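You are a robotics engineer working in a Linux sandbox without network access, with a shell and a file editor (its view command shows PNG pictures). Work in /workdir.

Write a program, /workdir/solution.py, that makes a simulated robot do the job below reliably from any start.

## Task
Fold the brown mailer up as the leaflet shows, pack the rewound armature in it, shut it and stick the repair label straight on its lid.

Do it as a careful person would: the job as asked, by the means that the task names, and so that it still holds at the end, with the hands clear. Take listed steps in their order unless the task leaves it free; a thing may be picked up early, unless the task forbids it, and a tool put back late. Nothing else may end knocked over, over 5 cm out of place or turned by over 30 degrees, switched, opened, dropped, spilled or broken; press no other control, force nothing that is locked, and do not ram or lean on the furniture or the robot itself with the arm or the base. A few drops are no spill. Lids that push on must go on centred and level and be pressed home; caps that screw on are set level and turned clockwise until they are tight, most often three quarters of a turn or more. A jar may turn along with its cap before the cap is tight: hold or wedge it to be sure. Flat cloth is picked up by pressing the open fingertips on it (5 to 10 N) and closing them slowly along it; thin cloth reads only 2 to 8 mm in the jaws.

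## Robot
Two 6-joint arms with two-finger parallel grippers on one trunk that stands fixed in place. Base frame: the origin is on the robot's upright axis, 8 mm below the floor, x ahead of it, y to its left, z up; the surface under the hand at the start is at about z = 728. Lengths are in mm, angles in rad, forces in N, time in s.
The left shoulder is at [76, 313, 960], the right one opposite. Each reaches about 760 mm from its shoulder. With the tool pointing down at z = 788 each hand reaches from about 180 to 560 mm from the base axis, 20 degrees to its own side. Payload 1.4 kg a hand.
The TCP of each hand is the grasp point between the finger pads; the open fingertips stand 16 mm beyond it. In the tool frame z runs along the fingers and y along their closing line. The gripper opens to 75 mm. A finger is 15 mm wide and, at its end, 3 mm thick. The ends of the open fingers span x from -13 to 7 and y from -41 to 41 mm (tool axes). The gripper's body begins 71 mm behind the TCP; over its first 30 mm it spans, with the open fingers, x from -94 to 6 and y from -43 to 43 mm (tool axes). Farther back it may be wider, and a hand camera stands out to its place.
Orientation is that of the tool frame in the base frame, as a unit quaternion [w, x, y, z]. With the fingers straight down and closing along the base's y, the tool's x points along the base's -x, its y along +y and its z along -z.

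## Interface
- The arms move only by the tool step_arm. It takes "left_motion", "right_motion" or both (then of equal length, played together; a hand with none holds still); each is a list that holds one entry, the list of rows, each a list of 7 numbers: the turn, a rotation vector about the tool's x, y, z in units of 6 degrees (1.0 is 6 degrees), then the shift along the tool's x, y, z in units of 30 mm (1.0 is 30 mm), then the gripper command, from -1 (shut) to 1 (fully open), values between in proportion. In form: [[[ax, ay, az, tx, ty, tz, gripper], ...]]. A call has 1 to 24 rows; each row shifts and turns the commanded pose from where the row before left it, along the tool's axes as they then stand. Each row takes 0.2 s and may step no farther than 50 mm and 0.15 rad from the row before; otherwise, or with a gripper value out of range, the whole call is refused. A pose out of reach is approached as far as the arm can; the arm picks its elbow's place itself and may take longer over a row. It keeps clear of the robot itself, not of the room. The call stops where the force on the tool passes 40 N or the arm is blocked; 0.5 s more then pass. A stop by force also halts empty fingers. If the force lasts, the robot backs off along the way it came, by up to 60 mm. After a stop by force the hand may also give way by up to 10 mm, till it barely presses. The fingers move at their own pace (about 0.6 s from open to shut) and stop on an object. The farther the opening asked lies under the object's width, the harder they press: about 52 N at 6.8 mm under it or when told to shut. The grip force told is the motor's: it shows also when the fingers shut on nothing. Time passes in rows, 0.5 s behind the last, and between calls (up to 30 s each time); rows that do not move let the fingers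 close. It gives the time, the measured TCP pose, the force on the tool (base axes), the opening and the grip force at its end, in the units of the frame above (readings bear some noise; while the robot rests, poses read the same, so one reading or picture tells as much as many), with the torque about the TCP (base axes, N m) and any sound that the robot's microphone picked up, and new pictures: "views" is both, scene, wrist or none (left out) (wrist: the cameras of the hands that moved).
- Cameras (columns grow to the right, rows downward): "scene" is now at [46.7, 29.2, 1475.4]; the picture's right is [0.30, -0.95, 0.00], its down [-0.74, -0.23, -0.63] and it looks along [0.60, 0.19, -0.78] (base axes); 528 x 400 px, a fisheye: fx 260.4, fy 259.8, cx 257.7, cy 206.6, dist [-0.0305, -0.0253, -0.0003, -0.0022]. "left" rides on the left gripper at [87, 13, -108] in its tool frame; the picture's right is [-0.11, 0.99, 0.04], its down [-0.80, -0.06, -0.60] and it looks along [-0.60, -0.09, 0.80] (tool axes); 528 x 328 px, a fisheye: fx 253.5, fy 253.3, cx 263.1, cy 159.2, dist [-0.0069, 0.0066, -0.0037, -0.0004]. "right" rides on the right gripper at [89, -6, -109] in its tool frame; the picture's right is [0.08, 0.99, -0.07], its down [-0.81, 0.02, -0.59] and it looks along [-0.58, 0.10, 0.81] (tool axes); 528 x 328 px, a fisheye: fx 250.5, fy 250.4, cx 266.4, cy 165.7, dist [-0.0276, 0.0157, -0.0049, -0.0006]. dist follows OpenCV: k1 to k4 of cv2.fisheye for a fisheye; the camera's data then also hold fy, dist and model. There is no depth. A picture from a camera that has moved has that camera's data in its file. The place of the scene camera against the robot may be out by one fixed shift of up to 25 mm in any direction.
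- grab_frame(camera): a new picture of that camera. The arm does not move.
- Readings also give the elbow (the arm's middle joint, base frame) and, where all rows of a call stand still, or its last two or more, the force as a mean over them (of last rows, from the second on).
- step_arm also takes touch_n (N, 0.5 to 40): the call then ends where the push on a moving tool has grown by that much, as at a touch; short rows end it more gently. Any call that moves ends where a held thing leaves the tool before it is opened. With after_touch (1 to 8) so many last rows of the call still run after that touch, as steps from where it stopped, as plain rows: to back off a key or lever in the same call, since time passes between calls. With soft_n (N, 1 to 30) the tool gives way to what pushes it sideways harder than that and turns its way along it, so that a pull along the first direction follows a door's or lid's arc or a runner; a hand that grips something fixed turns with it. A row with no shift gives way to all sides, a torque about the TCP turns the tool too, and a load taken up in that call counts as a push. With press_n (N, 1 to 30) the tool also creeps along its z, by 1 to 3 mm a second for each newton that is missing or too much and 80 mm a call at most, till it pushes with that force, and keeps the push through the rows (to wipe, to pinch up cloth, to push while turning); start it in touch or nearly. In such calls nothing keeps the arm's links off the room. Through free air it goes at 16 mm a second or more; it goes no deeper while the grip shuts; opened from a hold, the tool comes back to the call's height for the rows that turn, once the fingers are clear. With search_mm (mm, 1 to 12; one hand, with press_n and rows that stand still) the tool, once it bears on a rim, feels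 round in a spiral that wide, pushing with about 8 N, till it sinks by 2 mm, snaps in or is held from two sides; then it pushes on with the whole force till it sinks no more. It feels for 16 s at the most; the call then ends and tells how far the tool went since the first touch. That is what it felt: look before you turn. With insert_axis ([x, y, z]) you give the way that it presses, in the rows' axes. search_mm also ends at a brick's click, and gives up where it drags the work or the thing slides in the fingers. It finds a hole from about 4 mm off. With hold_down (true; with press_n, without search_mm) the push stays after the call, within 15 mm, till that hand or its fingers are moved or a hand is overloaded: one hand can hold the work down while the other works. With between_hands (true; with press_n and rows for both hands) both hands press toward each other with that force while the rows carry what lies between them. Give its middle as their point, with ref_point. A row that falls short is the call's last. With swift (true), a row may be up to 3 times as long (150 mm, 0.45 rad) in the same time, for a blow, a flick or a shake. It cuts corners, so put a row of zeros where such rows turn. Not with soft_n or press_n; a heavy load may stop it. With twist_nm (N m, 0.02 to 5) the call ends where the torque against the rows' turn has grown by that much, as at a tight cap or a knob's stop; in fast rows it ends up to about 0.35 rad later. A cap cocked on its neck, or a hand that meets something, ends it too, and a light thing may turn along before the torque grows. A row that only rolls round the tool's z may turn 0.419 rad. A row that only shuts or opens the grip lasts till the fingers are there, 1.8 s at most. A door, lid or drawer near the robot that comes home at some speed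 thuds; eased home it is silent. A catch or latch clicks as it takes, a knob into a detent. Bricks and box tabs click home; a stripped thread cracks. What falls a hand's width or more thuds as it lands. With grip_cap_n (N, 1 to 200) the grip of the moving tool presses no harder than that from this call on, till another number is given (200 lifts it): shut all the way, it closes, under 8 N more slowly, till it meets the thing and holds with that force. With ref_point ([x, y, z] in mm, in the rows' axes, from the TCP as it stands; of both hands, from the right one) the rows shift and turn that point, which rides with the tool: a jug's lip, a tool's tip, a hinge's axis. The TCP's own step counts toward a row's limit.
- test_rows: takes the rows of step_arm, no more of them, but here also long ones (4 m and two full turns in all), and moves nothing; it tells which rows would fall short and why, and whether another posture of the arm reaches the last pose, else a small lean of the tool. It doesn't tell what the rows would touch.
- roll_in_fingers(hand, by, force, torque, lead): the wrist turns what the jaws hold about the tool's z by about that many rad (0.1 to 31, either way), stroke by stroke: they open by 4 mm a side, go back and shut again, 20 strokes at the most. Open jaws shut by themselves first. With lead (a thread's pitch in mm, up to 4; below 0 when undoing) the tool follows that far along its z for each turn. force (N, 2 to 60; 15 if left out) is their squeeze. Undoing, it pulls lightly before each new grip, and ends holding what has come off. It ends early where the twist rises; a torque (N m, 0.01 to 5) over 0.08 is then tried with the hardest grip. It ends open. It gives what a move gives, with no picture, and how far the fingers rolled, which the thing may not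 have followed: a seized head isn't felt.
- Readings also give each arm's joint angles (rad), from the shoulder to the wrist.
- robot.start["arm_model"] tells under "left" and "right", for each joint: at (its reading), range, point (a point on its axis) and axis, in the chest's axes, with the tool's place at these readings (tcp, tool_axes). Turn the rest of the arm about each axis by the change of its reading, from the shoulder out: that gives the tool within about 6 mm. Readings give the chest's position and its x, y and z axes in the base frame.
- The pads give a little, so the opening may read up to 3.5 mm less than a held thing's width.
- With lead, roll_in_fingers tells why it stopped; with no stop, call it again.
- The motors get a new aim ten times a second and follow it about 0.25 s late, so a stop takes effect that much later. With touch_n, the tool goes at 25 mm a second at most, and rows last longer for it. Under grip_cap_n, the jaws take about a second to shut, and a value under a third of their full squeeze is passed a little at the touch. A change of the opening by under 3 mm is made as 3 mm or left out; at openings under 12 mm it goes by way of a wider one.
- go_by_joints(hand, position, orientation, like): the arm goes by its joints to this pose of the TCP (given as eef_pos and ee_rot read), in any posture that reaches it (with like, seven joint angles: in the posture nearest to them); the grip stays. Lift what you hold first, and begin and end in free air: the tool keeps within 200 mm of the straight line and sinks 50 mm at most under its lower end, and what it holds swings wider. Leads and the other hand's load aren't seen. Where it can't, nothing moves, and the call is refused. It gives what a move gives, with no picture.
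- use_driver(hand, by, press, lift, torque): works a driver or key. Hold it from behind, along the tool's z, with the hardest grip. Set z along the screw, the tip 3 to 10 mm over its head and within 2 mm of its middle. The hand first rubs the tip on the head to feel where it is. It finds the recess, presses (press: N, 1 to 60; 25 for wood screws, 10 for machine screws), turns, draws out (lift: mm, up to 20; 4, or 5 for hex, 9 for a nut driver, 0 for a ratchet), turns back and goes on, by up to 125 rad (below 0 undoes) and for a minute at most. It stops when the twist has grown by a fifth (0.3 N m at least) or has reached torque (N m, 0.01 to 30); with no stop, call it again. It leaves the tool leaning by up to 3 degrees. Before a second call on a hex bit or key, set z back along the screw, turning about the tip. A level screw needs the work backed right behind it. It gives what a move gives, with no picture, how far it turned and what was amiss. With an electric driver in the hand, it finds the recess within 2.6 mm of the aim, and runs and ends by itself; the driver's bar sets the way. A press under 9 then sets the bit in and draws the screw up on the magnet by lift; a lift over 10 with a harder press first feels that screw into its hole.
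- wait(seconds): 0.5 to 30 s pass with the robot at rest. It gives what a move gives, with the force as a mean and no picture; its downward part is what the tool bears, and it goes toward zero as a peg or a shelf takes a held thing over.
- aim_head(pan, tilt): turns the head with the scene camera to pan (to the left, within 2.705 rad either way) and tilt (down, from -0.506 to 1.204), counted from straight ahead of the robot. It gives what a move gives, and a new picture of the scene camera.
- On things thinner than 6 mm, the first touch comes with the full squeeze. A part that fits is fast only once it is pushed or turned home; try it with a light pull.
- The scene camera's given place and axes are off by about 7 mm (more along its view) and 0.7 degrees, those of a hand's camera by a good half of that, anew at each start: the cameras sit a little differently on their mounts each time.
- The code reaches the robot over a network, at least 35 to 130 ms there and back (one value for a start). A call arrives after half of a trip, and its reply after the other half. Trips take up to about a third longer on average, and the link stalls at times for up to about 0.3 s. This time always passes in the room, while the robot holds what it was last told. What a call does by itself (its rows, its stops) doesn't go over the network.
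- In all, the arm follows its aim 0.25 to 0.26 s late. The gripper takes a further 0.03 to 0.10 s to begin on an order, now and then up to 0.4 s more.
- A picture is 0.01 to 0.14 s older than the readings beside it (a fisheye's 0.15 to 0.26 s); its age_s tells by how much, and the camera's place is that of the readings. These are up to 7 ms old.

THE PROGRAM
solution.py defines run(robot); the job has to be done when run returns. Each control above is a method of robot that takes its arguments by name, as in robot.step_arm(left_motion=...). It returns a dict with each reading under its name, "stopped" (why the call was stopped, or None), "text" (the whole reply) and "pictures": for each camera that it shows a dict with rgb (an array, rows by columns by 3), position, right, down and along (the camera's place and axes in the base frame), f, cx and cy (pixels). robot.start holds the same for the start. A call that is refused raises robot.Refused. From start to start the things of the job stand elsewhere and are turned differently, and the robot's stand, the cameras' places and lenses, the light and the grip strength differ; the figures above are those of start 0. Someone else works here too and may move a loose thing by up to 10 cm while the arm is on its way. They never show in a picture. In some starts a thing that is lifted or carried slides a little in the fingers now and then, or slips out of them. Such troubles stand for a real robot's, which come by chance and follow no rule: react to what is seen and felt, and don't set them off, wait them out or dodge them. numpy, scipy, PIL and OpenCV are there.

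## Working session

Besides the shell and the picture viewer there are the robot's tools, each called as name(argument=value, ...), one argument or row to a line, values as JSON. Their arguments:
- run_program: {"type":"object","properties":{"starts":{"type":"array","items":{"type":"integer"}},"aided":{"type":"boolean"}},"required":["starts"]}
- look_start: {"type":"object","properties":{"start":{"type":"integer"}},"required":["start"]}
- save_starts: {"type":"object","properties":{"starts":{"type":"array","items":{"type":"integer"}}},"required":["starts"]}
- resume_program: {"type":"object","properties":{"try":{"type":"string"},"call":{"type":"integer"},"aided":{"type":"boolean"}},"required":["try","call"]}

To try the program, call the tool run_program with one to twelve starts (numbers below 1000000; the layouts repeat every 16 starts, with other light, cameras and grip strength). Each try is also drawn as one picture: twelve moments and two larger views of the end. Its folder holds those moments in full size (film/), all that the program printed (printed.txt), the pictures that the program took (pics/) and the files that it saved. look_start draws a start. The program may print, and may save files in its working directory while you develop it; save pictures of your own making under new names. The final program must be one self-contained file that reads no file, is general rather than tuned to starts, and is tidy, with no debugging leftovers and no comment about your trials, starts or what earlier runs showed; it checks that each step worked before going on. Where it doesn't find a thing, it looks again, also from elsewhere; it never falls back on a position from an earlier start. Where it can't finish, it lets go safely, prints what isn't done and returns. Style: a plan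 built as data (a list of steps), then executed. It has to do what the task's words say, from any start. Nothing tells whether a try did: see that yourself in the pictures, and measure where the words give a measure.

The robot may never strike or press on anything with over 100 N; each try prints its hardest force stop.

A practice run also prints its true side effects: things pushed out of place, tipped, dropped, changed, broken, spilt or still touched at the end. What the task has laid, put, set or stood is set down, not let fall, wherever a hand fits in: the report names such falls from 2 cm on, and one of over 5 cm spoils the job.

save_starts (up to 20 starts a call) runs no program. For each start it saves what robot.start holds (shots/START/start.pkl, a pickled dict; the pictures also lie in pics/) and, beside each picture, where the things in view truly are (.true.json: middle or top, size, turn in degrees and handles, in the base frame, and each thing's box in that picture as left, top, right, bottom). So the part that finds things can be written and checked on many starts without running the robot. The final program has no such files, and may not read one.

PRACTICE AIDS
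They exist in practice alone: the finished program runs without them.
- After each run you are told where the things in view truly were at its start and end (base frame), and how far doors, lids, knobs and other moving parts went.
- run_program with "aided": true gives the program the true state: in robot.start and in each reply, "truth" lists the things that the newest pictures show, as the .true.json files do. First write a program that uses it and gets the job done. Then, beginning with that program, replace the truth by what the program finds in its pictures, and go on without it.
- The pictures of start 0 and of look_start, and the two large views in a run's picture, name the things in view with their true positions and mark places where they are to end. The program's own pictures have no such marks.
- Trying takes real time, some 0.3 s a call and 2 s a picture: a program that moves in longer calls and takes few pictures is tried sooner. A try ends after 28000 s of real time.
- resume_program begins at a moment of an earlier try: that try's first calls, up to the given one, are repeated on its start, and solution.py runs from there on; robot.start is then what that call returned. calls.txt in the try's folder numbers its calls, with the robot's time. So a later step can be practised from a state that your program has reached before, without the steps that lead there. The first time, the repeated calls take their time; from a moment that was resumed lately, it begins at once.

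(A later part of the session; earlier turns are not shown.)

```bash
cd /workdir && cat src/i_walls.py src/j_sides.py src/k_pack.py
```

```text
# ---------------------------------------------------------------- the front and back walls

LEFT, RIGHT = -1, 1
MIDWAY = 25.0                                        # the x at which the long walls are worked
STANDING = {"front": (55, 110), "back": (55, 110)}


class End:
    """One end of the mailer, with the arm on that side. Work is written for the right end and mirrored for the left."""

    def __init__(self, job, side):
        self.job, self.side = job, side
        self.arm = job.right if side == RIGHT else job.left

    def at(self, point, axes, force=ZERO, gap=None, torque=ZERO):
        """An aim that is given in the mailer's frame."""
        box, mirror = self.job.box, vec(self.side, 1, 1)
        pose = Pose(mirror * point, mirror[:, None] * axes * (1, self.side, 1))
        return Aim(box * pose, box.R @ (mirror * force), gap, box.R @ (self.side * mirror * torque))

    def tips(self, offset=ZERO):
        return self.job.box.inverse()(self.arm.pose(offset)) * (self.side, 1, 1)


def press_down(job, arm, at, x, y, axes, force):
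    job.move({arm: [at((x, y, 90), axes, gap=0), at((x, y, 20), axes)]})
    job.move({arm: [at((x, y, 4), axes), at((x, y, 4), axes, -force * Z)]}, 30)


def push_against(job, arm, aims, holder, hold, share, speed):
    """Move arm through aims while the holder takes up a share of their sideways force."""
    job.move({arm: aims, holder: [hold._replace(force=hold.force - share * aim.force * (1, 1, 0)) for aim in aims]}, speed)


def swung(name, angle):
    return hinge((*PANELS[name].point, CARD / 2), PANELS[name].axis, angle)


def tipped(angle):
    """The floor, tipped up about the back crease."""
    return swung("back", -angle)


def lift_front_edge(job, force, height):
    """One finger presses on the front edge, toward the back crease, and carries it up; it then stays off the bench."""
    (left, right), end, gap = job.arms, End(job, RIGHT), 20.0
    edge = FRONT_Y - WALL

    def finger(point, push=ZERO, lean=10.0):
        axes = hand(0, 0, lean)
        return end.at(point + axes[:, 1] * gap / 2, axes, push, gap)

    job.move({right: [finger(vec(MIDWAY, edge - 8, z)) for z in (40, 12)]})
    job.move({right: [finger(vec(MIDWAY, edge - 8, 0)), finger(vec(MIDWAY, edge - 8, 0), -3 * Z),
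                      finger(vec(MIDWAY, edge, 0), 3 * (Y - Z))]}, 30)
    hold = left.aim
    push_against(job, right, [finger(vec(MIDWAY, edge + 2, 0), force * Y - 3 * Z)], left, hold, 0.45, 150)
    met = end.tips(-gap / 2 * Y)[1]
    require(abs(met - edge) < 14, "the finger missed the front edge")
    arc = [finger(tipped(angle)((MIDWAY, met, 0)), tipped(angle).R @ (force * Y + 2 * Z), 10 + max(0, angle - 30) / 4)
           for angle in np.linspace(0, height, 10)]
    push_against(job, right, arc, left, hold, 0.45, 80)
    job.move({right: [finger(tipped(share * height)((MIDWAY, met - off, 0)))
                      for share, off in ((0.8, 0), (0.6, 6), (0.5, 30))], left: hold}, 100)
    peek(job, "free")  # DEV


def holding_front(job, floor, wall, force=ZERO, torque=0.0, gap=0.0):
    """The right hand's aim on the front wall, at that angle to the tipped floor; force acts at the crease."""
    frame = tipped(floor) * swung("front", wall)
    tips = frame((MIDWAY, FRONT_Y - WALL + 35, CARD / 2))
    lever = frame((MIDWAY, FRONT_Y, CARD / 2)) - tips
    return End(job, RIGHT).at(tips, frame.R @ hand(0, 0, 90), force, gap, np.cross(lever, force) - torque * X)


PINNING = hand(0, 0, -35)


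def pin_floor(job):
    """The left hand holds the floor down, which the lid's weight would tip up."""
    at = End(job, RIGHT).at
    job.move({job.left: at((MIDWAY, 120, 160), PINNING)})
    press_down(job, job.left, at, MIDWAY, 25, PINNING, 15)


def raise_front(job):
    """Get a finger under the front wall, grip it, and break the back and front creases."""
    (left, right), at, slant = job.arms, End(job, RIGHT).at, hand(0, 0, -45)
    job.travel({right: at((MIDWAY, -130, 110), hand(0), gap=75), left: at((MIDWAY, 70, 120), slant, gap=0)})
    press_down(job, left, at, MIDWAY, 70, slant, 16)
    job.look([right], {})
    lift_front_edge(job, 11, 36)

    def scoop(floor, depth, gap, force=ZERO, z=0.0):
        axes = hand(0, 0, 55)
        point = tipped(floor)((MIDWAY, FRONT_Y - WALL + depth, z)) + axes[:, 1] * gap / 2
        return at(point, axes, tipped(floor).R @ force, gap)

    job.move({right: [scoop(0, -25, 50, z=40), scoop(0, -15, 50, z=10)]})
    bench = 2.5 + job.touch_down({right: scoop(0, -15, 50, z=2.5)})[right]
    job.move({right: scoop(0, -15, 50, z=bench + 4)})
    job.settle(right, within=1.5)
    job.move({right: scoop(0, 9, 50, z=bench + 4)}, 60)
    note("bench", bench, job.box.inverse()(right.pose.p - right.aim.pose.p + job.box.p))  # DEV
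    job.move({right: [scoop(8, 15, 45, (0, 2, 1.5)), scoop(20, 25, 30, (0, 1.5, 2)), scoop(35, 35, 14, (0, 0.5, 1))]}, 60)
    job.move({right: holding_front(job, 35, 0)}, grip_cap_n=25)
    job.grip(right, 25)
    require(holds_card(right), "the front wall was missed")
    job.move({right: [holding_front(job, floor, 0, tipped(floor).R @ Z * lift)
                      for floor, lift in ((50, 1), (65, 1.4), (50, 0.5), (40, 0))]}, 100)
    job.move({left: [at((MIDWAY, y, z), slant) for y, z in ((70, 4), (90, 130), (270, 150))]})
    job.move({right: [holding_front(job, 40 - wall, wall, -down * Z, torque)
                      for wall, down, torque in ((10, 3, 200), (20, 5, 300), (30, 5, 200), (40, 5, 100))]}, 80)
    job.move({right: [holding_front(job, 0, wall, -7 * Z, 2 * wall) for wall in (60, 75, 90, 100)]}, 100)
    job.move({right: [holding_front(job, 0, wall, -4 * Z, 4 * (wall - 48)) for wall in (80, 60, 48)]}, 100)
    pin_floor(job)
    job.move({right: holding_front(job, 0, 48, gap=25)}, 100, grip_cap_n=200)
    job.move({right: Aim(right.aim.pose * Pose(-50 * Z))})
    job.folds.update(front=47, back=21)


def holds_card(arm):
    return 0.8 < arm.gap < 7


def inspect_sideways(job, ranges):
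    at = End(job, RIGHT).at
    job.move({job.right: at((-20, -190, 130), hand(20, 0, 25), gap=75),
              job.left: at((-30, 215, 150), hand(-35, 10, -25), gap=75)}, 200)
    job.look(job.arms, ranges)


def crease_walls(job):
    """Fold both long walls far beyond upright and hold them there, so that they spring back to about upright."""
    (left, right), at = job.arms, End(job, RIGHT).at
    from_front, from_behind = hand(0, 0, 58), hand(0, 0, -50)

    def on_front(angle, radius, moment):
        frame = swung("front", angle)
        return at(frame((MIDWAY, FRONT_Y - radius, -2.5)), from_front, frame.R @ Z * moment / radius, 0)

    def on_back(angle, radius, moment):
        frame = swung("back", angle)
        return at(frame((MIDWAY, BACK_Y + radius, -2.5)), from_behind, frame.R @ Z * moment / radius, 0)

    job.move({right: at((MIDWAY, -135, 60), from_front, gap=0)})
    front = job.folds["front"]
    job.move({right: [on_front(front - 22, 78, 0), on_front(front - 13, 48, 0)]})
    push_against(job, right, [on_front(*stage) for stage in (
        (50, 48, 0), (70, 48, 80), (90, 48, 170), (105, 48, 210), (120, 45, 240), (135, 42, 270), (143, 40, 350),
        (148, 38, 420))], left, left.aim, 0.4, 80)
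    job.move({right: right.aim._replace(force=job.box.R @ vec(0, 3.5, -11))})
    under = 0.4 * (END_Y - BACK_Y) * sin(job.folds["back"])
    job.move({left: [at((MIDWAY, 25, 4), PINNING), at((MIDWAY, 70, 90), PINNING),
                     *(at((MIDWAY, y, z), from_behind) for y, z in ((265, 140), (265, under), (215, under)))]})
    peek(job, "under")  # DEV
    push_against(job, left, [on_back(*stage) for stage in (
        (22, 180, 0), (40, 175, 80), (55, 150, 110), (65, 90, 130), (75, 50, 150), (90, 50, 180), (105, 50, 210),
        (120, 50, 240), (130, 48, 250), (137, 46, 270))], right, right.aim, 0.6, 100)

    def bearing_down(angle, down, forward):
        return on_back(angle, 44, 0)._replace(force=job.box.R @ vec(0, -forward, -down))

    job.move({left: bearing_down(136, 6, 2.5)})
    peek(job, "both")  # DEV
    stop = on_front(90, 9, 0)._replace(force=job.box.R @ Y * 2.5)
    job.move({right: [*(on_front(*stage) for stage in ((135, 38, 150), (110, 25, 50), (90, 12, 0))), stop]}, 80)
    job.move({left: [bearing_down(142, 9, 3.3), bearing_down(147, 12, 3.8), bearing_down(150, 14, 4)]}, 40)
    job.robot.wait(seconds=12)
    peek(job, "down")  # DEV
    job.move({left: [on_back(*stage) for stage in ((135, 44, 150), (110, 48, 50), (90, 50, 0), (55, 60, 0))],
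              right: [on_front(90, 9, 0), on_front(90, 9, 0), on_front(30, 25, 0), on_front(15, 90, 0)]}, 80)
    job.move({left: at((MIDWAY, 170, 60), from_behind)})
    job.folds.update(front=85, back=85)
    inspect_sideways(job, STANDING)


def slide_mailer(job, goal):
    """Take the mailer by its standing front wall and slide it to goal."""
    left = job.left
    held = swung("front", job.folds["front"] - 90) * Pose((-30, FRONT_Y, 40), hand(0, 15))
    job.park(job.right)
    job.move({left: [Aim(job.box * Pose((-40, -15, 170), hand(0, 15))), Aim(job.box * held * Pose(-40 * Z), gap=36)]})
    job.settle(left, within=1.5)
    job.move({left: Aim(job.box * held)}, 80)
    job.grip(left, 25)
    require(holds_card(left), "the front wall was missed")
    job.move({left: [Aim(job.box.toward(goal, share) * held, -Z) for share in np.linspace(0, 1, 6)]}, 100)
    job.box = goal
    job.move({left: Aim(goal * held, gap=30)}, 100, grip_cap_n=200)
    job.move({left: Aim(goal * held * Pose(-80 * Z))})


def turn_to_face(job):
    job.move({job.left: [End(job, RIGHT).at((-30, y, 235), hand(0, 15, roll)) for y, roll in ((180, -20), (0, -10))]})
    slide_mailer(job, job.facing)


# ---------------------------------------------------------------- the ears and side walls

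def ends(job, side):
    return End(job, side), End(job, -side)


def waiting(end):
    """Beside the mailer, clear of it and with a view of it."""
    return end.at((195, 10, 150), hand(180, 35), gap=75)


def inspect(job, ranges):
    job.move({end.arm: waiting(end) for end in ends(job, RIGHT)}, 200)
    job.look(job.arms, ranges)


ON_FLOOR = hand(180, 35, -10)


def hold_floor(job, end):
    job.move({end.arm: end.at((100, -15, 100), ON_FLOOR, gap=0)})
    press_down(job, end.arm, end.at, 15, 0, ON_FLOOR, 16)


def leave_floor(job, end):
    job.move({end.arm: [end.at((15, 0, 4), ON_FLOOR), end.at((20, -8, 95), ON_FLOOR), waiting(end)._replace(gap=0)]})


def push_ear(job, end, wall):
    """The shut fingertips sweep an ear round, low down so that its wall stays up."""
    back, height = (1 if wall == "back" else -1), 14.0
    axes = hand(90, 20 + 5 * back, 48)
    crease = vec(EAR_X, back * (BACK_Y + height * cos(job.folds[wall])), height)

    def behind(angle, moment, radius=31.0):
        swing = turn(Z, -back * angle)
        return end.at(crease + swing @ vec(radius, 7 * back, 0), axes, swing @ Y * -back * moment / radius, 0)

    way = [(180, 20 * back, 80), (172, 62 * back + 10, 25)]
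    job.move({end.arm: [*(end.at(point, axes, gap=0) for point in way), behind(-30, 0, 58)]})
    job.move({end.arm: [behind(*stage) for stage in ((-45, 0), (-20, 0), (10, 50), (25, 60), (45, 30), (70, 40),
                                                     (95, 55), (120, 68), (135, 75), (150, 85))]}, 70)
    job.robot.wait(seconds=7)
    peek(job, "ear")  # DEV
    job.move({end.arm: [*(behind(*stage) for stage in ((130, 40), (110, 20), (90, 0), (70, 0))),
                        end.at((135, 0, 25), axes), end.at((160, -10, 90), axes)]}, 100)


def straighten_front(job, end):
    """Pushing on its ears leaves the front wall leaning out; a nudge sets it up again."""
    def outside(angle, x=65.0, z=42.0, force=0.0):
        frame = swung("front", angle - 90)
        return end.at(frame((x, FRONT_Y - 6, z)), frame.R @ hand(180, 40), force * Y, 0)

    job.move({end.arm: [outside(80, 120, 92), outside(58, z=67), outside(58)]})
    job.move({end.arm: outside(95, force=2.5)}, 80)
    job.move({end.arm: [outside(75), outside(80, 120, 92), waiting(end)]})


def fold_ears(job, side):
    near, far = ends(job, side)
    ears = {("front ear", side): (-15, 120), ("back ear", side): (-15, 120)}
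    inspect(job, {**STANDING, **ears})
    hold_floor(job, far)
    for wall in ("front", "back"):
        push_ear(job, near, wall)
    straighten_front(job, near)
    leave_floor(job, far)
    job.folds.update(dict.fromkeys(ears, 90))
    inspect(job, {**STANDING, **ears})


def holding_back(end, angle=91.0, force=ZERO, gap=0.0, off=0.0, tilt=Pose()):
    """A hand's aim on the foot of the lid, with the back wall at that angle."""
    pose = tilt * swung("back", angle - 90) * Pose((68, BACK_Y, 80), hand(180, 52)) * Pose(-off * Z)
    return end.at(pose.p, pose.R, force, gap)


def grip_back(job, end):
    angle = job.folds["back"]
    job.move({end.arm: [holding_back(end, angle, gap=55, off=off) for off in (125, 100)]})
    job.settle(end.arm, within=1.5)
    job.move({end.arm: holding_back(end, angle, gap=55)}, 100)
    job.grip(end.arm, 40)
    require(holds_card(end.arm), "the lid was missed")
    job.move({end.arm: [holding_back(end, (angle + 91) / 2, -3 * Z), holding_back(end, force=vec(0, -1, -10))]}, 80)


def release_back(job, end):
    job.move({end.arm: holding_back(end, 88)})
    job.move({end.arm: holding_back(end, 86, gap=45)}, grip_cap_n=200)
    job.move({end.arm: holding_back(end, 86, gap=45, off=115)})


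def rolling(end, outer, curl, radius, roll, gap, force, inward=0.0):
    """The inner finger's aim on the inner wall, radius from its crease, with the outer wall at that angle and the
    rest curled by that much. Without a gap, the other finger stays just outside the outer wall."""
    frame = panel_poses({("outer", RIGHT): outer, ("top", RIGHT): curl / 2, ("inner", RIGHT): curl / 2})["inner", RIGHT]
    point = frame((INNER_X + radius, 0, np.interp(curl, (0, 90), (-3, 0))))
    axes = hand(90, np.interp(outer, (30, 80), (5, 32)), roll)
    gap = (100.5 - point[0]) / cos(roll) if gap is None else gap
    push = frame.R @ Z * force * (Z if curl > 100 else 1) - inward * X
    return end.at(point - axes[:, 1] * gap / 2, axes, push, gap)


# The finger starts close to the inner wall's crease, so that the crease before it gives way first.
ROLL = [(35, 10, 47, 33, 0, 0.5), (50, 8, 42, 35, 0, 0.6), (65, 8, 34, 38, 20, 0.7), (78, 8, 24, 41, 50, 0.9),
        (90, 10, 17, 41, 60, 2), (90, 30, 17, 41, 60, 6), (90, 50, 19, 41, 50, 4), (90, 70, 23, 41, None, 3),
        (90, 92, 30, 32, None, 2.5), (90, 112, 40, 22, None, 2.5), (90, 135, 45, 15, None, 2.5),
        (90, 158, 48, 4, None, 2.5)]


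def latch_side(job, near, far):
    """Squeeze the rolled wall, draw its inner half down until the tab clicks into its slot, and press it home."""
    arm, holder, astride, on_top = near.arm, far.arm, hand(90, 32, -2), hand(90, 25)

    def around(x, z, gap, force=ZERO):
        return near.at((x, 0, z), astride, force, gap)

    job.heard = ""
    for push in (6, 7, 8, 8):
        job.move({arm: around(93, 19, 22, -2 * Z)}, 100)
        job.grip(arm, 20)
        job.move({arm: [around(96, 20, 0, push * X), around(98, 20, 16, push * X)],
                  holder: holding_back(far, force=vec(0.8 * push, -1, -12))}, 100, grip_cap_n=200)
        peek(job, "open")  # DEV
        job.move({arm: around(98, 10, 16, vec(push, 0, -1 - push))}, 30)
        peek(job, "drawn")  # DEV
        job.move({arm: [around(96, 12, 16), around(95, 14, 26)], holder: holding_back(far, force=vec(0, -1, -8))}, 100)
        if "click" in job.heard:
            break
    job.move({arm: around(95, 75, 30)}, 100)
    job.move({arm: [near.at((92, -8, 78), on_top, gap=30), near.at((92, -8, 75), on_top, gap=0)]})
    job.settle(arm, within=1.5)
    job.move({arm: [near.at((92, -8, 63), on_top, -14 * Z), near.at((92, -8, 66), on_top)]}, 50)
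    job.move({arm: Aim(arm.aim.pose * Pose(-40 * Z))})


def roll_side(job, side):
    near, far = ends(job, side)
    arm, holder, scooping = near.arm, far.arm, hand(90, 5, 30)
    grip_back(job, far)
    tilt = Pose(5 * Z) * hinge((OUTER_X, 0, 0), Y, 3) * hinge((0, BACK_Y, 0), X, -8)
    job.move({holder: holding_back(far, tilt=tilt), arm: near.at((240, -5, 90), scooping, gap=0)})
    peek(job, "tilt")  # DEV
    job.move({arm: near.at((240, -5, 15), scooping)}, 100)
    job.move({arm: [near.at((x, -5, 3), scooping) for x in (238, 215)]}, 40)
    job.move({arm: [rolling(near, outer, curl, 50, 33, 0, 1, 1.5) for outer, curl in ((8, 8), (15, 14), (25, 16))],
              holder: [holding_back(far, force=-6 * Z), holding_back(far, force=vec(-1, -1, -12))]}, 70)
    peek(job, "scooped")  # DEV
    push_against(job, arm, [rolling(near, *stage) for stage in ROLL],
                 holder, holding_back(far, force=vec(0, -1, -12)), 0.7, 70)
    peek(job, "rolled")  # DEV
    job.robot.wait(seconds=6)
    job.heard = ""
    latch_side(job, near, far)
    note("click" in job.heard)  # DEV
    release_back(job, far)
    job.folds.update({(part, side): 90 for part in ("outer", "top", "inner", "front ear", "back ear")})
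    inspect(job, {**STANDING, ("outer", side): (20, 95)})
    require(job.folds["outer", side] > 80, "the side wall did not lock")


# ---------------------------------------------------------------- the armature

ARMATURE_PARTS = [np.array([(x, radius * cos(angle), CORE + radius * sin(angle)) for x in ends
                            for angle in range(0, 360, 30)])
                  for *ends, radius in [(-77, 77, 4), (-57, 66, 6.5), (-41, 37, 14), (-30, 25, 17.5), (37, 61, 11)]]


def fit_armature(views, guess):
    """The pose of the lying armature that explains the views best; it may lie either way round."""
    close_ups = [CloseUp(view, guess(CORE * Z), not_bench) for view in views]

    def score(x):
        pose = flat_pose(x[0], x[1], guess.p[2], x[2])
        return sum(view.weight * view.outline_score([pose(part) for part in ARMATURE_PARTS]) for view in close_ups)

    starts = [vec(*guess.p[:2], guess.yaw + flip) for flip in (0, 180)]
    x, y, yaw = max((climb(score, start, start - 10, start + 10, vec(2, 2, 2)) for start in starts), key=score)
    return flat_pose(x, y, guess.p[2], yaw)


def armature_grip(arm, armature):
    """The pose of the fingertips around the core of the lying armature."""
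    core, axis = armature(CORE * Z), armature.R[:, 0]
    lean = reaching(arm, core, hand(bearing(core - arm.points[0]) - 10 * arm.side))
    closing = unit(np.cross(lean[:, 2], axis * np.sign(axis @ lean[:, 0])))
    return Pose(core, np.c_[np.cross(closing, lean[:, 2]), closing, lean[:, 2]]) * Pose(9 * Z)


def find_armature(job):
    """Find the armature from close by; gives the arm that then hovers near it."""
    for _ in range(4):
        arm = job.left if job.armature.p[1] > 0 else job.right
        job.travel({arm: Aim(armature_grip(arm, job.armature) * Pose((-5, 0, -135)), gap=75)})
        view = job.view(arm)
        pose, score = spot(view, ARMATURE_LOOK, job.level, cells_near(job.armature.p, 160))
        note("armature", pose.p, pose.yaw, f"{score:.2f}")  # DEV
        if score > 0.5:
            expected, job.armature = job.armature, fit_armature([view], pose)
            if norm(job.armature.p - expected.p) < 25:
                return arm
        else:
            job.armature = job.search(ARMATURE_LOOK)[1]
    raise Trouble("the armature was not found")


def pick_armature(job):
    arm = find_armature(job)
    grip = armature_grip(arm, job.armature)
    job.move({arm: [Aim(grip * Pose(-70 * Z), gap=64), Aim(grip * Pose(-35 * Z))]})
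    job.settle(arm, within=1.5)
    job.move({arm: Aim(grip)}, 80)
    job.grip(arm, 200)
    require(holds_armature(arm), "the armature was missed")
    return arm, grip


def holds_armature(arm):
    return 24 < arm.gap < 44


def set_armature_aside(job, place):
    arm, grip = pick_armature(job)
    held = grip.inverse()(job.armature(CORE * Z))
    axis = grip.R.T @ job.armature.R[:, 0]

    def carrying(point, yaw):
        """The hand keeps its slant along the armature, and leans only about the armature's axis."""
        turned = turn(Z, yaw - job.armature.yaw) @ grip.R
        wanted = reaching(arm, point, hand(0))[:, 2]
        axes = max((turn(turned @ axis, roll) @ turned for roll in range(-60, 61, 3)), key=lambda R: R[:, 2] @ wanted)
        return Pose(point + CORE * Z, axes) * Pose(-held)

    end = max((carrying(place.p, place.yaw + flip) for flip in (0, 180)),
              key=lambda pose: -pose.R[:, 0] @ (place.p - arm.points[0]))
    way = [grip.toward(end, share) for share in np.linspace(0, 1, 5)]
    job.move({arm: [Aim(Pose(20 * Z) * pose, 4 * Z) for pose in way]}, 100)
    require(holds_armature(arm), "the armature slipped out")
    job.move({arm: [Aim(Pose(3 * Z) * end, 4 * Z), Aim(end)]}, 50)
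    job.move({arm: [Aim(end, gap=60), Aim(end * Pose(-70 * Z))]}, 80)
    job.armature = place
    job.park(arm)


def pack(job):
    inspect(job, {"lid": (-15, 15)})
    job.park(*job.arms)
    arm, grip = pick_armature(job)
    at, width = End(job, 1).at, arm.gap
    axis = grip.R.T @ job.armature.R[:, 0]
    axes = hand(0 if arm is job.left else 180, math.degrees(math.atan(-axis[2] / axis[0])), 10 * arm.side)

    def holding(x, y, z, weight=4.0, gap=None):
        return at(vec(x, y, z) + 9 * axes[:, 2], axes, weight * Z, gap)

    job.move({arm: [Aim(Pose(20 * Z) * grip, 4 * Z), holding(-215 * arm.side, -25, 40)]}, 100)
    require(holds_armature(arm), "the armature slipped out")
    job.move({arm: [holding(-200 * arm.side, -25, 100), holding(0, -22, 100), holding(0, -3, 88)]}, 100)
    job.settle(arm, within=1.2)
    job.move({arm: [holding(0, 0, 24), holding(0, 0, 20, 0)]}, 60)
    job.move({arm: holding(0, 0, 21, 0, width + 8)}, 60)
    job.move({arm: [holding(0, -5, 60, 0), holding(0, -25, 110, 0), holding(-190 * arm.side, -40, 150, 0)]})
    peek(job); t = job.robot.truth["rewound armature"]; note(job.box.inverse()(t["centre"]), t["yaw"] - job.box.yaw, t["tilt"])  # DEV
```

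```bash
cd /workdir && cat src/l_lid.py src/m_label.py src/z_plan.py
```

```text
# ---------------------------------------------------------------- the lid

RIM = LID_Y - BACK_Y + CARD / 2                      # the height of the lid's crease
LID = TUCK_Y - LID_Y


def lid_frame(lid, tuck=0.0):
    """From the upright lid to the lid at that angle; with tuck, the same for the tuck flap."""
    return hinge((0, BACK_Y, RIM), X, lid) * hinge((0, BACK_Y, RIM + LID), X, tuck)


def holding_tuck(end, lid=0.0, tuck=0.0, moment=0.0, down=0.0, lid_moment=0.0, gap=0.0, off=0.0):
    """A hand's aim on the tuck flap, with the moments that it puts on the flap's crease and on the lid's."""
    pose = lid_frame(lid, tuck) * Pose((25, BACK_Y, RIM + LID + 16), hand(180, 60)) * Pose(-off * Z)
    force = lid_frame(lid).R @ vec(0, (moment - lid_moment) / LID, -down)
    lever = lid_frame(lid)((20, BACK_Y, RIM + LID)) - pose.p
    return end.at(pose.p, pose.R, force, gap, moment * X + np.cross(lever, force))


def grip_tuck(job, end):
    job.move({end.arm: [holding_tuck(end, gap=40, off=off) for off in (120, 70)]})
    job.settle(end.arm, within=1.5)
    job.move({end.arm: holding_tuck(end, gap=40)}, 100)
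    job.grip(end.arm, 30)
    require(holds_card(end.arm), "the tuck flap was missed")


def fold_wing(job, side):
    """One finger sweeps a wing round, and the jaws squeeze it onto the lid; it springs back to about square."""
    near, far = ends(job, side)
    arm, holder = near.arm, far.arm
    inspect(job, {})
    grip_tuck(job, far)
    hold = holder.aim

    def behind(angle, moment=0.0, radius=36.0, off=2.0, rise=0.0, gap=None):
        swing = turn(Z, -angle)
        point = vec(WING_X, BACK_Y, 108 + rise) + swing @ vec(radius, off, 0)
        gap = max(0.0, BACK_Y + 3 - point[1]) if gap is None else gap
        return near.at(point + vec(5, gap / 2, 0), hand(180, 48), swing @ Y * -moment / radius, gap)

    def countering(aim):
        torque = np.cross(aim.pose.p - hold.pose.p, aim.force) * Z
        return hold._replace(force=-0.7 * aim.force - 4 * Z, torque=-0.7 * torque)

    job.move({arm: [behind(-10, radius=120, rise=50), behind(-15, radius=60), behind(-15)]})
    sweep = [behind(0, off=5), behind(15, 120, off=5), behind(30, 80, off=4), behind(60, 70), behind(90, 80),
             behind(120, 100), behind(150, 140)]
    job.move({arm: sweep, holder: [countering(aim) for aim in sweep]}, 80)
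    job.move({arm: behind(175, radius=34, gap=6)._replace(gap=0), holder: hold}, grip_cap_n=15)
    job.move({arm: [*(behind(angle) for angle in (150, 120, 90, 70)), behind(40, radius=90, rise=40)]}, grip_cap_n=200)
    job.move({holder: holding_tuck(far, gap=40)}, grip_cap_n=200)
    job.move({holder: holding_tuck(far, gap=40, off=120)})
    job.folds["wing", side] = 95


def fold_tuck(job):
    end = End(job, LEFT)
    inspect(job, {("wing", LEFT): (60, 120), ("wing", RIGHT): (60, 120)})
    job.park(job.right)
    grip_tuck(job, end)
    job.move({end.arm: [holding_tuck(end, *stage) for stage in (
        (0, 0, 0, 4), (0, 15, 280, 4), (0, 30, 230, 4), (-3, 60, 200, 4), (-8, 88, 230, 4, -60))]}, 120)
    peek(job, "tuck")  # DEV
    job.robot.wait(seconds=5)
    job.move({end.arm: [holding_tuck(end, 0, 50, down=2), holding_tuck(end, 0, 48, gap=30)]}, grip_cap_n=200)
    job.move({end.arm: [holding_tuck(end, 0, 48, gap=30, off=90), end.at((150, -30, 200), hand(180, 30))]})
    job.folds.update(tuck=44)


CLOSING = hand(180, 25)
LID_AJAR = {"lid": (-10, 95), "tuck": (20, 115)}
TUCKED = 124.0                                       # bent so far, the tuck flap passes inside the front wall
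LID_CREASE = (0, 8, 17, 25, 33, 41, 50, 68), (30, 140, 260, 320, 300, 260, 240, 260)    # angles; moments when first bent


class Tucker:
    """The left hand's open jaws sit over the tuck flap's crease: the front fingertip leads the flap, the other one
    the lid. The right hand backs the mailer."""

    def __init__(self, job):
        self.job, (self.end, other) = job, ends(job, LEFT)
        self.arm, self.holder = self.end.arm, other.arm
        self.behind = [other.at(point, hand(90, 0, 50), gap=0)
                       for point in ((190, 80, 80), (120, 75, 42), (48, 70, 40), (48, 55, 40))]
        self.ajar, self.rest = job.folds["lid"] * (job.lid_bent > 20), job.folds["tuck"]
        self.lag = ZERO

    def aim(self, lid, tuck, moment=0.0, lid_moment=0.0, wider=-4.0, down=0.0, off=1.5):
        """The aim at these angles and moments of the two creases; down is the share of the lid's way that is done."""
        radius, lean = 41 - 3 * down, turn(X, np.clip(lid + tuck - 102, -12, 13) + 21 * down)
        flap, (_, normal, upward), closing = lid_frame(lid, tuck), lid_frame(lid).R.T, lean @ Y
        finger, foot = flap((-15, BACK_Y + off, RIM + LID + radius)), lid_frame(lid)((0, BACK_Y + off, RIM))
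        span = (foot - finger) @ normal / (closing @ normal)
        on_flap = moment / radius
        on_lid = (lid_moment - on_flap * (radius + LID * cos(tuck))) / ((finger + span * closing - foot) @ upward)
        gap = min(span + wider, 75)
        return self.end.at(finger + closing * gap / 2 - 5 * lean @ CLOSING[:, 2], lean @ CLOSING,
                           -on_flap * flap.R[:, 1] - on_lid * normal, gap)

    def flap_moment(self, tuck):
        return 32 + 2.6 * (tuck - max(self.rest, 0.6 * (tuck - 11)))

    def lid_moment(self, lid):
        bent = max(lid, self.job.lid_bent)
        return np.interp(lid, (self.ajar, bent), (30, np.interp(bent, *LID_CREASE)))

    def follow(self, aim):
        """Go to an aim, making up for the last lag; gives how far round and how far outward the hand is off it."""
        job, backward = self.job, self.job.box.R @ Y
        job.move({self.arm: aim._replace(pose=Pose(self.lag) * aim.pose),
                  self.holder: self.behind[-1]._replace(force=-max(0, aim.force @ backward) * backward)}, 70)
        self.lag = np.clip(self.lag + 0.8 * (aim.pose.p - self.arm.pose.p), -15, 15)
        wanted, reached = (job.box.inverse()(pose.p)[1:] - (BACK_Y, RIM) for pose in (aim.pose, self.arm.pose))
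        peek(job, f"{wrap(bearing(reached) - bearing(wanted)):.0f},{norm(reached) - norm(wanted):.0f}")  # DEV
        return wrap(bearing(reached) - bearing(wanted)), norm(reached) - norm(wanted)

    def bend_flap(self):
        job, at, ajar, rest = self.job, self.end.at, self.ajar, self.rest
        job.move({self.arm: [at((150, -30, 200), CLOSING), at((50, 10, 215), CLOSING, gap=50),
                             self.aim(ajar, rest, wider=26, off=15)], self.holder: self.behind})
        job.settle(self.arm, self.holder, within=1.2)
        job.move({self.arm: self.aim(ajar, rest, wider=26)}, 60)
        for lid, tuck, wider in ((ajar + 5, max(65, rest + 5), 15), (ajar + 3.5, max(84, rest + 14), 9),
                                 (ajar + 2, max(100, rest + 22), 2), (ajar + 1, 114, -3), (ajar, TUCKED, -4)):
            self.follow(self.aim(lid, tuck, 1.15 * self.flap_moment(tuck), 0.75 * self.lid_moment(lid), wider))

    def carry_down(self):
        """Tells whether the flap has gone in."""
        lid, extra = self.ajar, 0.0
        for _ in range(14):
            goal = min(lid + 9, 68)
            ahead, outward = self.follow(self.aim(goal, TUCKED, 0.85 * self.flap_moment(TUCKED),
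                                                  self.lid_moment(goal) + extra,
                                                  down=(goal - self.ajar) / (68 - self.ajar)))
            self.job.lid_bent = max(self.job.lid_bent, goal + ahead)
            if goal + ahead > 62:
                return outward < 8
            lid, extra = goal + np.clip(ahead + 3, -9, 0), max(0.0, extra - 3 * ahead)
        return False

    def press_lid(self):
        job, at = self.job, self.end.at
        job.move({self.arm: [at(lid_frame(lid)((-10, BACK_Y + 4, RIM + LID - 32)) - 28 * Y, CLOSING, -down * Z, 56)
                             for lid, down in ((72, 4), (80, 5), (90, 9))], self.holder: self.behind[-1]}, 60)
        job.robot.wait(seconds=10)
        peek(job, "pressed")  # DEV
        job.lid_bent = 90

    def leave(self, aims):
        self.job.move({self.arm: aims}, 100)
        self.job.move({self.arm: self.end.at((150, -30, 190), CLOSING), self.holder: self.behind[2::-1]})


def shut_lid(job):
    """Lead the tuck flap in behind the front wall, and press the lid down."""
    inspect(job, LID_AJAR)
    tucker = Tucker(job)
    tucker.bend_flap()
    if not tucker.carry_down():
        tucker.leave([tucker.aim(30, 110, wider=8), tucker.aim(25, 85, wider=20), tucker.aim(22, 70, wider=26, off=35)])
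        raise Trouble("the tuck flap did not go in")
    tucker.press_lid()
    tucker.leave([tucker.end.at((-10, -40, z), CLOSING) for z in (66, 150)])
    job.folds.update(lid=90, tuck=90)
    inspect(job, LID_AJAR)
    require(job.folds["lid"] > 85, "the lid did not stay shut")


# ---------------------------------------------------------------- the label

LABEL_PLACE = flat_pose(20, 1.5, RIM + 0.5, 90)      # on the shut mailer
LIP = vec(-11, 0, 0)                                 # the label overhangs its feeder from here
OVERHANG = 22.0
LAYING = 35.0                                        # the hand's slope when it lays the label


def fit_label(views, guess, doubt):
    """The label's pose, within doubt of a guess, and the share of its outline that was found there."""
    points, normals = outline_marks(LABEL, 3)
    pose = guess
    for reach in (16, 9, 5, 3):
        steps, edges = np.arange(-reach - 1, reach + 1.01, 0.5), []
        for view in views:
            pixels, across = across_edges(view, pose.inverse() * view.pose, points, normals, np.cross(normals, Z))
            blue = view.sample(pixels[:, None] + steps[None, :, None] * across[:, None])[..., 2]
            beyond = np.maximum.accumulate(blue[:, ::-1], axis=1)[:, ::-1]       # so that the print does not count
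            scores = (beyond[:, :-4] - beyond[:, 4:]) / np.percentile(blue, 95)
            place, good = peak_of(scores)
            good &= (scores.max(axis=1) > 0.15) & (beyond[:, 0] > 0.6 * np.percentile(blue, 95))
            edges.append((view, points[good], (pixels + (steps[2] + 0.5 * place)[:, None] * across)[good], across[good]))

        def misses(twist):
            moved = pose.nudged(twist)
            return np.concatenate([*(((view.project(moved(marks)) - seen) * across).sum(axis=1)
                                     for view, marks, seen, across in edges), guess.twist_to(moved) / doubt])

        fit = least_squares(misses, np.zeros(6), loss="soft_l1", f_scale=reach / 5, x_scale=(0.02, 0.02, 0.02, 1, 1, 1))
        pose = pose.nudged(fit.x)
    return pose, np.sum(abs(fit.fun[:-6]) < 1.5) / len(points) / len(views)


LYING = (0.002, 0.002, 0.1, 10, 10, 0.3)             # the doubt about a label that lies at a known height
HANGING = (0.3, 0.3, 0.2, 10, 10, 10)


def pinching(corner, skew, spin):
    """The hand's pose in the frame of the flat label, which it holds by a corner of its foot."""
    axes = turn(Z, -skew) @ hand(-90, 0, 90) @ turn(Z, spin)
    return Pose(LIP + (-8 - abs(skew) / 8, 25 * corner, 0), axes) * Pose(3 * X)


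def sloped(slope):
    return hinge(LIP, Y, slope)


def leeway(job, pose):
    """How far the right arm keeps from its limits and from the robot's own body, in mm or half degrees."""
    arm, margins = job.right, []
    for raised in (pose, Pose(70 * Z) * pose):
        q, reached = arm.solve_afresh(raised)
        corners = raised(HAND_CORNERS)
        x, _, z = np.vstack([corners, arm.chain(q)[0][3:]]).T
        off_plate = np.hypot(np.maximum(x - 160, 0), np.maximum(z - 893, 0))
        margins += [99 if reached else -99, *(off_plate[:-3] - 10), *(off_plate[-3:] - 45),
                    *(np.linalg.norm((corners - arm.points[0])[:, :2], axis=1) - 60),
                    *(2 * np.degrees(np.minimum(q - np.maximum(arm.low, ELBOW_BENT), arm.high - q)))]
    return min(margins)


def choose_pinch(job):
    """A way to hold the label, the slope at which to take it, and a pose of the mailer at which it can be laid."""
    places = [job.box, job.facing, *(flat_pose(FACING.x, -10, job.level, yaw) for yaw in (-84, -74, -64, -56))]
    places = [place for place in places if place is job.box
              or job.bench.least(job.bench.clearance, laid(place, dots(-150, 150, -50, 50))) > 20]
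    choices = []
    for spin in (0, 180):
        for skew in (-25, -12, 0, 12, 25):
            held = pinching(1 if skew > 0 else -1, skew, spin)
            taking = [(min(20, leeway(job, job.label * sloped(slope) * held)) - abs(slope - 50) / 4, slope)
                      for slope in (40, 50, 60, 68)]
            laying = [(min(14, leeway(job, place * LABEL_PLACE * sloped(LAYING) * held))
                       - moved_by(place, job.box) ** 0.4, k) for k, place in enumerate(places)]
            choices.append((max(taking)[0] + max(laying)[0] - abs(skew) / 5, held, max(taking)[1], places[max(laying)[1]]))
    note("pinch", [int(c[0]) for c in choices])  # DEV
    return max(choices, key=lambda choice: choice[0])[1:]


def carry_mailer(job, goal):
    """Slide the folded mailer to goal between the fingertips of both hands."""
    start, both, axes = job.box, ends(job, RIGHT), hand(90, 15, 25)

    def clamping(end, share, onward):
        first, last, now = (pose * start.inverse() * end.at((103, 0, 30), axes).pose
                            for pose in (start, goal, start.toward(goal, share)))
        inward = -end.side * start.toward(goal, share).R[:, 0]
        return Aim(now, 6 * inward + onward * (last.p - first.p) / (norm(last.p - first.p) + 3))

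    job.move({end.arm: [end.at((x, 0, z), axes, gap=0) for x, z in ((150, 100), (120, 30))] for end in both})
    job.move({end.arm: [clamping(end, 0, 0), *(clamping(end, share, 1.3) for share in np.linspace(0, 1, 5))]
              for end in both}, 60)
    job.box = goal
    job.move({end.arm: [end.at((x, 0, z), axes) for x, z in ((105, 30), (120, 30), (150, 100))] for end in both}, 80)
    inspect(job, LID_AJAR)


def find_label(job):
    """Find the label on its feeder from close by."""
    arm, top = job.right, job.level + FEEDER_HEIGHT + 0.6
    job.park(*job.arms)
    for _ in range(3):
        point = vec(*job.label.p[:2], top)
        job.travel({arm: Aim(Pose(point, reaching(arm, point, hand(bearing(point - arm.points[0]))))
                             * Pose((-15, 0, -85)), gap=75)})
        view = job.view(arm)
        pose, score = spot(view, LABEL_LOOK, job.level, cells_near(point, 140))
        pose, found = fit_label([view], flat_pose(*pose.p[:2], top, pose.yaw), LYING)
        note("label", pose.p, pose.yaw, f"{score:.2f} {found:.2f}"); label_report(job, pose)  # DEV
        if score > 0.45 and found > 0.6:
            job.label = pose
            return
        job.label = job.search(LABEL_LOOK)[1]
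    raise Trouble("the label was not found")


def take_label(job):
    """Curl a corner of the label's overhang up between the jaws, and peel the label off its feeder from there."""
    arm = job.right
    find_label(job)
    held, slope, place = choose_pinch(job)
    note(slope, place.p, place.yaw)  # DEV
    if place is not job.box:
        carry_mailer(job, place)
        find_label(job)

    def curling(share, gap, below=0.0, above=0.0):
        edge = sloped(share * slope)(LIP - OVERHANG * X) - sloped(slope)(LIP - OVERHANG * X)
        return Aim(job.label * Pose(edge + above * Z) * sloped(slope) * Pose((gap / 2 - below) * Z) * held, gap=gap)

    def peeling(rise, twist, pull):
        twisted = hinge(held.p, X, math.copysign(twist, held.p[1]))
        return Aim(job.label * Pose(rise * Z) * sloped(slope) * twisted * held, pull * Z, 0)

    job.swing(arm, curling(0, 70, 5, 90))
    job.move({arm: curling(0, 70, 5, 35)})
    job.settle(arm)
    job.move({arm: curling(0, 70, 5)}, 60)
    job.settle(arm)
    job.move({arm: [curling(0, 65), curling(0.3, 48), curling(0.6, 30), curling(1, 0)]}, 40, pause=2, grip_cap_n=200)
    for twist in (8, 14, 20):
        job.move({arm: [peeling(0, 0, 5), peeling(3, twist, 5), peeling(30, twist, 1)]}, 30)
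        note("peel", job.label.inverse()(arm.pose.p), arm.gap)  # DEV
        if arm.pose.p[2] > arm.aim.pose.p[2] - 6:
            break
    else:
        job.move({arm: peeling(0, 0, 0)}, 60)
        raise Trouble("the label did not come off")
    job.move({arm: peeling(90, 0, 0)}, 70)
    job.label_held = sloped(slope / 2) * held


def over_label(job, x, y, z, force=0.0, gap=0.0):
    """The left hand's aim above the label's place."""
    return Aim(job.box * LABEL_PLACE * Pose((x, y, z), hand(-60, 15)), -force * Z, gap)


def watch_lid(job):
    """Two views of the label's place by the left hand."""
    views = []
    for x, y, heading in ((50, 55, -50), (30, 25, -105)):
        job.move({job.left: Aim(job.box * LABEL_PLACE * Pose((x, y, 100), hand(heading, 5)), gap=75)}, pause=1)
        views.append(job.view(job.left))
    return views


def laying(job, above=0.0, share=0.0, back=0.0, gap=0.0):
    """The right hand's aim with the label's head at a height above its place, and a share of the way down behind it."""
    slope = max(3.0, LAYING + math.degrees(math.asin(job.label_held.R[2, 2])))
    angle, reach = (1 - share) * slope, 33 - LIP[0]
    swing = Pose((reach * (1 - cos(angle)), 0, reach * sin(angle) + above))
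    return Aim(job.box * LABEL_PLACE * swing * sloped(slope) * job.label_held * Pose(-back * Z), gap=gap)


def align_label(job):
    """See how the label sits in the jaws, where its corner is bent, and hold it just over its place."""
    right = job.right
    job.move({right: [laying(job, 85), laying(job, 55)]})
    for kinks in ((-40, -27, -13, 0, 13, 27), (0,), (0,), (0,)):
        job.settle(right)
        views, expected = watch_lid(job), right.pose * job.label_held.inverse()
        seen, found = max((fit_label(views, expected * sloped(-kink), HANGING) for kink in kinks), key=lambda fit: fit[1])
        off = expected.inverse() * seen; note("in hand", off.p, np.degrees(rotvec(off.R)), float(found)); label_report(job, seen)  # DEV
        require(found > 0.4, "the label is not in the hand")
        job.label_held = seen.inverse() * right.pose
        job.move({right: laying(job, 14)}, 60)
        if moved_by(seen, expected) < 3:
            break
    job.settle(right)


def lay_label(job):
    """Lay the label on the lid, and tack it down before letting go."""
    left, right = job.arms
    job.travel({left: over_label(job, 50, 120, 110)})
    job.fit([job.view(), *watch_lid(job)], {})
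    align_label(job)
    job.move({right: [laying(job, 1, share) for share in np.linspace(0, 1, 5)]}, 40)
    label_report(job)  # DEV
    job.move({left: [over_label(job, 20, 20, 70), over_label(job, 8, 0, 20)]})
    job.move({left: [over_label(job, 8, 0, 0), over_label(job, 8, 0, 0, 6)]}, 40, pause=2)
    label_report(job)  # DEV
    job.move({right: [laying(job, 1, 1, back, 12) for back in (0, 32)]}, 40)
    job.move({right: laying(job, 60, 1, 50, 12), left: over_label(job, 8, 0, 12)})
    job.label_held = None
    job.swing(right, job.parked(right))


def press_label(job):
    """Press the label on all over, and see that it sits straight."""
    job.travel({job.left: over_label(job, 0, 0, 12)})
    for x, y in ((0, 0), (0, -23), (-22, -23), (-22, 0), (-22, 23), (0, 23), (22, 23), (22, 0), (22, -23)):
        job.move({job.left: [over_label(job, x, y, z, force) for z, force in ((12, 0), (0, 0), *3 * [(0, 6)], (12, 0))]}, 70)
    seen, found = fit_label(watch_lid(job), job.box * LABEL_PLACE, HANGING)
    off = (job.box * LABEL_PLACE).inverse() * seen
    note("stuck", off.p, off.yaw, float(found)); label_report(job)  # DEV
    job.park(job.left)
    require(found > 0.6 and abs(off.yaw) < 5 and norm(off.p) < 10, "the label is not straight in its place")


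# ---------------------------------------------------------------- the plan

Step = namedtuple("Step", "what action arguments tries", defaults=((), 3))

PLAN = [
    Step("find the things", wake),
    Step("learn where the hands are", learn_roughly),
    Step("make room", clear_way),
    Step("lay the blank sideways", turn_sideways),
    Step("learn exactly where the hands and the blank are", learn_exactly),
    Step("raise the front wall", raise_front),
    Step("crease the front and back walls", crease_walls),
    Step("turn the mailer to face the robot", turn_to_face),
    Step("fold the left ears in", fold_ears, (LEFT,)),
    Step("fold the right ears in", fold_ears, (RIGHT,)),
    Step("roll the right side wall over its ears", roll_side, (RIGHT,)),
    Step("roll the left side wall over its ears", roll_side, (LEFT,)),
    Step("pack the armature", pack),
    Step("fold the lid's left wing", fold_wing, (LEFT,)),
    Step("fold the lid's right wing", fold_wing, (RIGHT,)),
    Step("fold the tuck flap", fold_tuck),
    Step("shut the lid", shut_lid),
    Step("take the label", take_label),
    Step("lay the label on the lid", lay_label),
    Step("press the label on", press_label),
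]


def perform(job, step):
    """Carry a step out, trying again where its check fails; tells whether it worked."""
    for _ in range(step.tries):
        try:
            step.action(job, *step.arguments)
            return True
        except (Trouble, job.robot.Refused) as trouble:
            print(f"{step.what}: {trouble}")
            job.let_go()
    return False


def run(robot):
    job = Job(robot)
    for k, step in enumerate(PLAN):
        if not perform(job, step):
            print("Not done:", "; ".join(left.what for left in PLAN[k:]))
            return
    print("The armature is packed, and the mailer is shut and labelled.")
```

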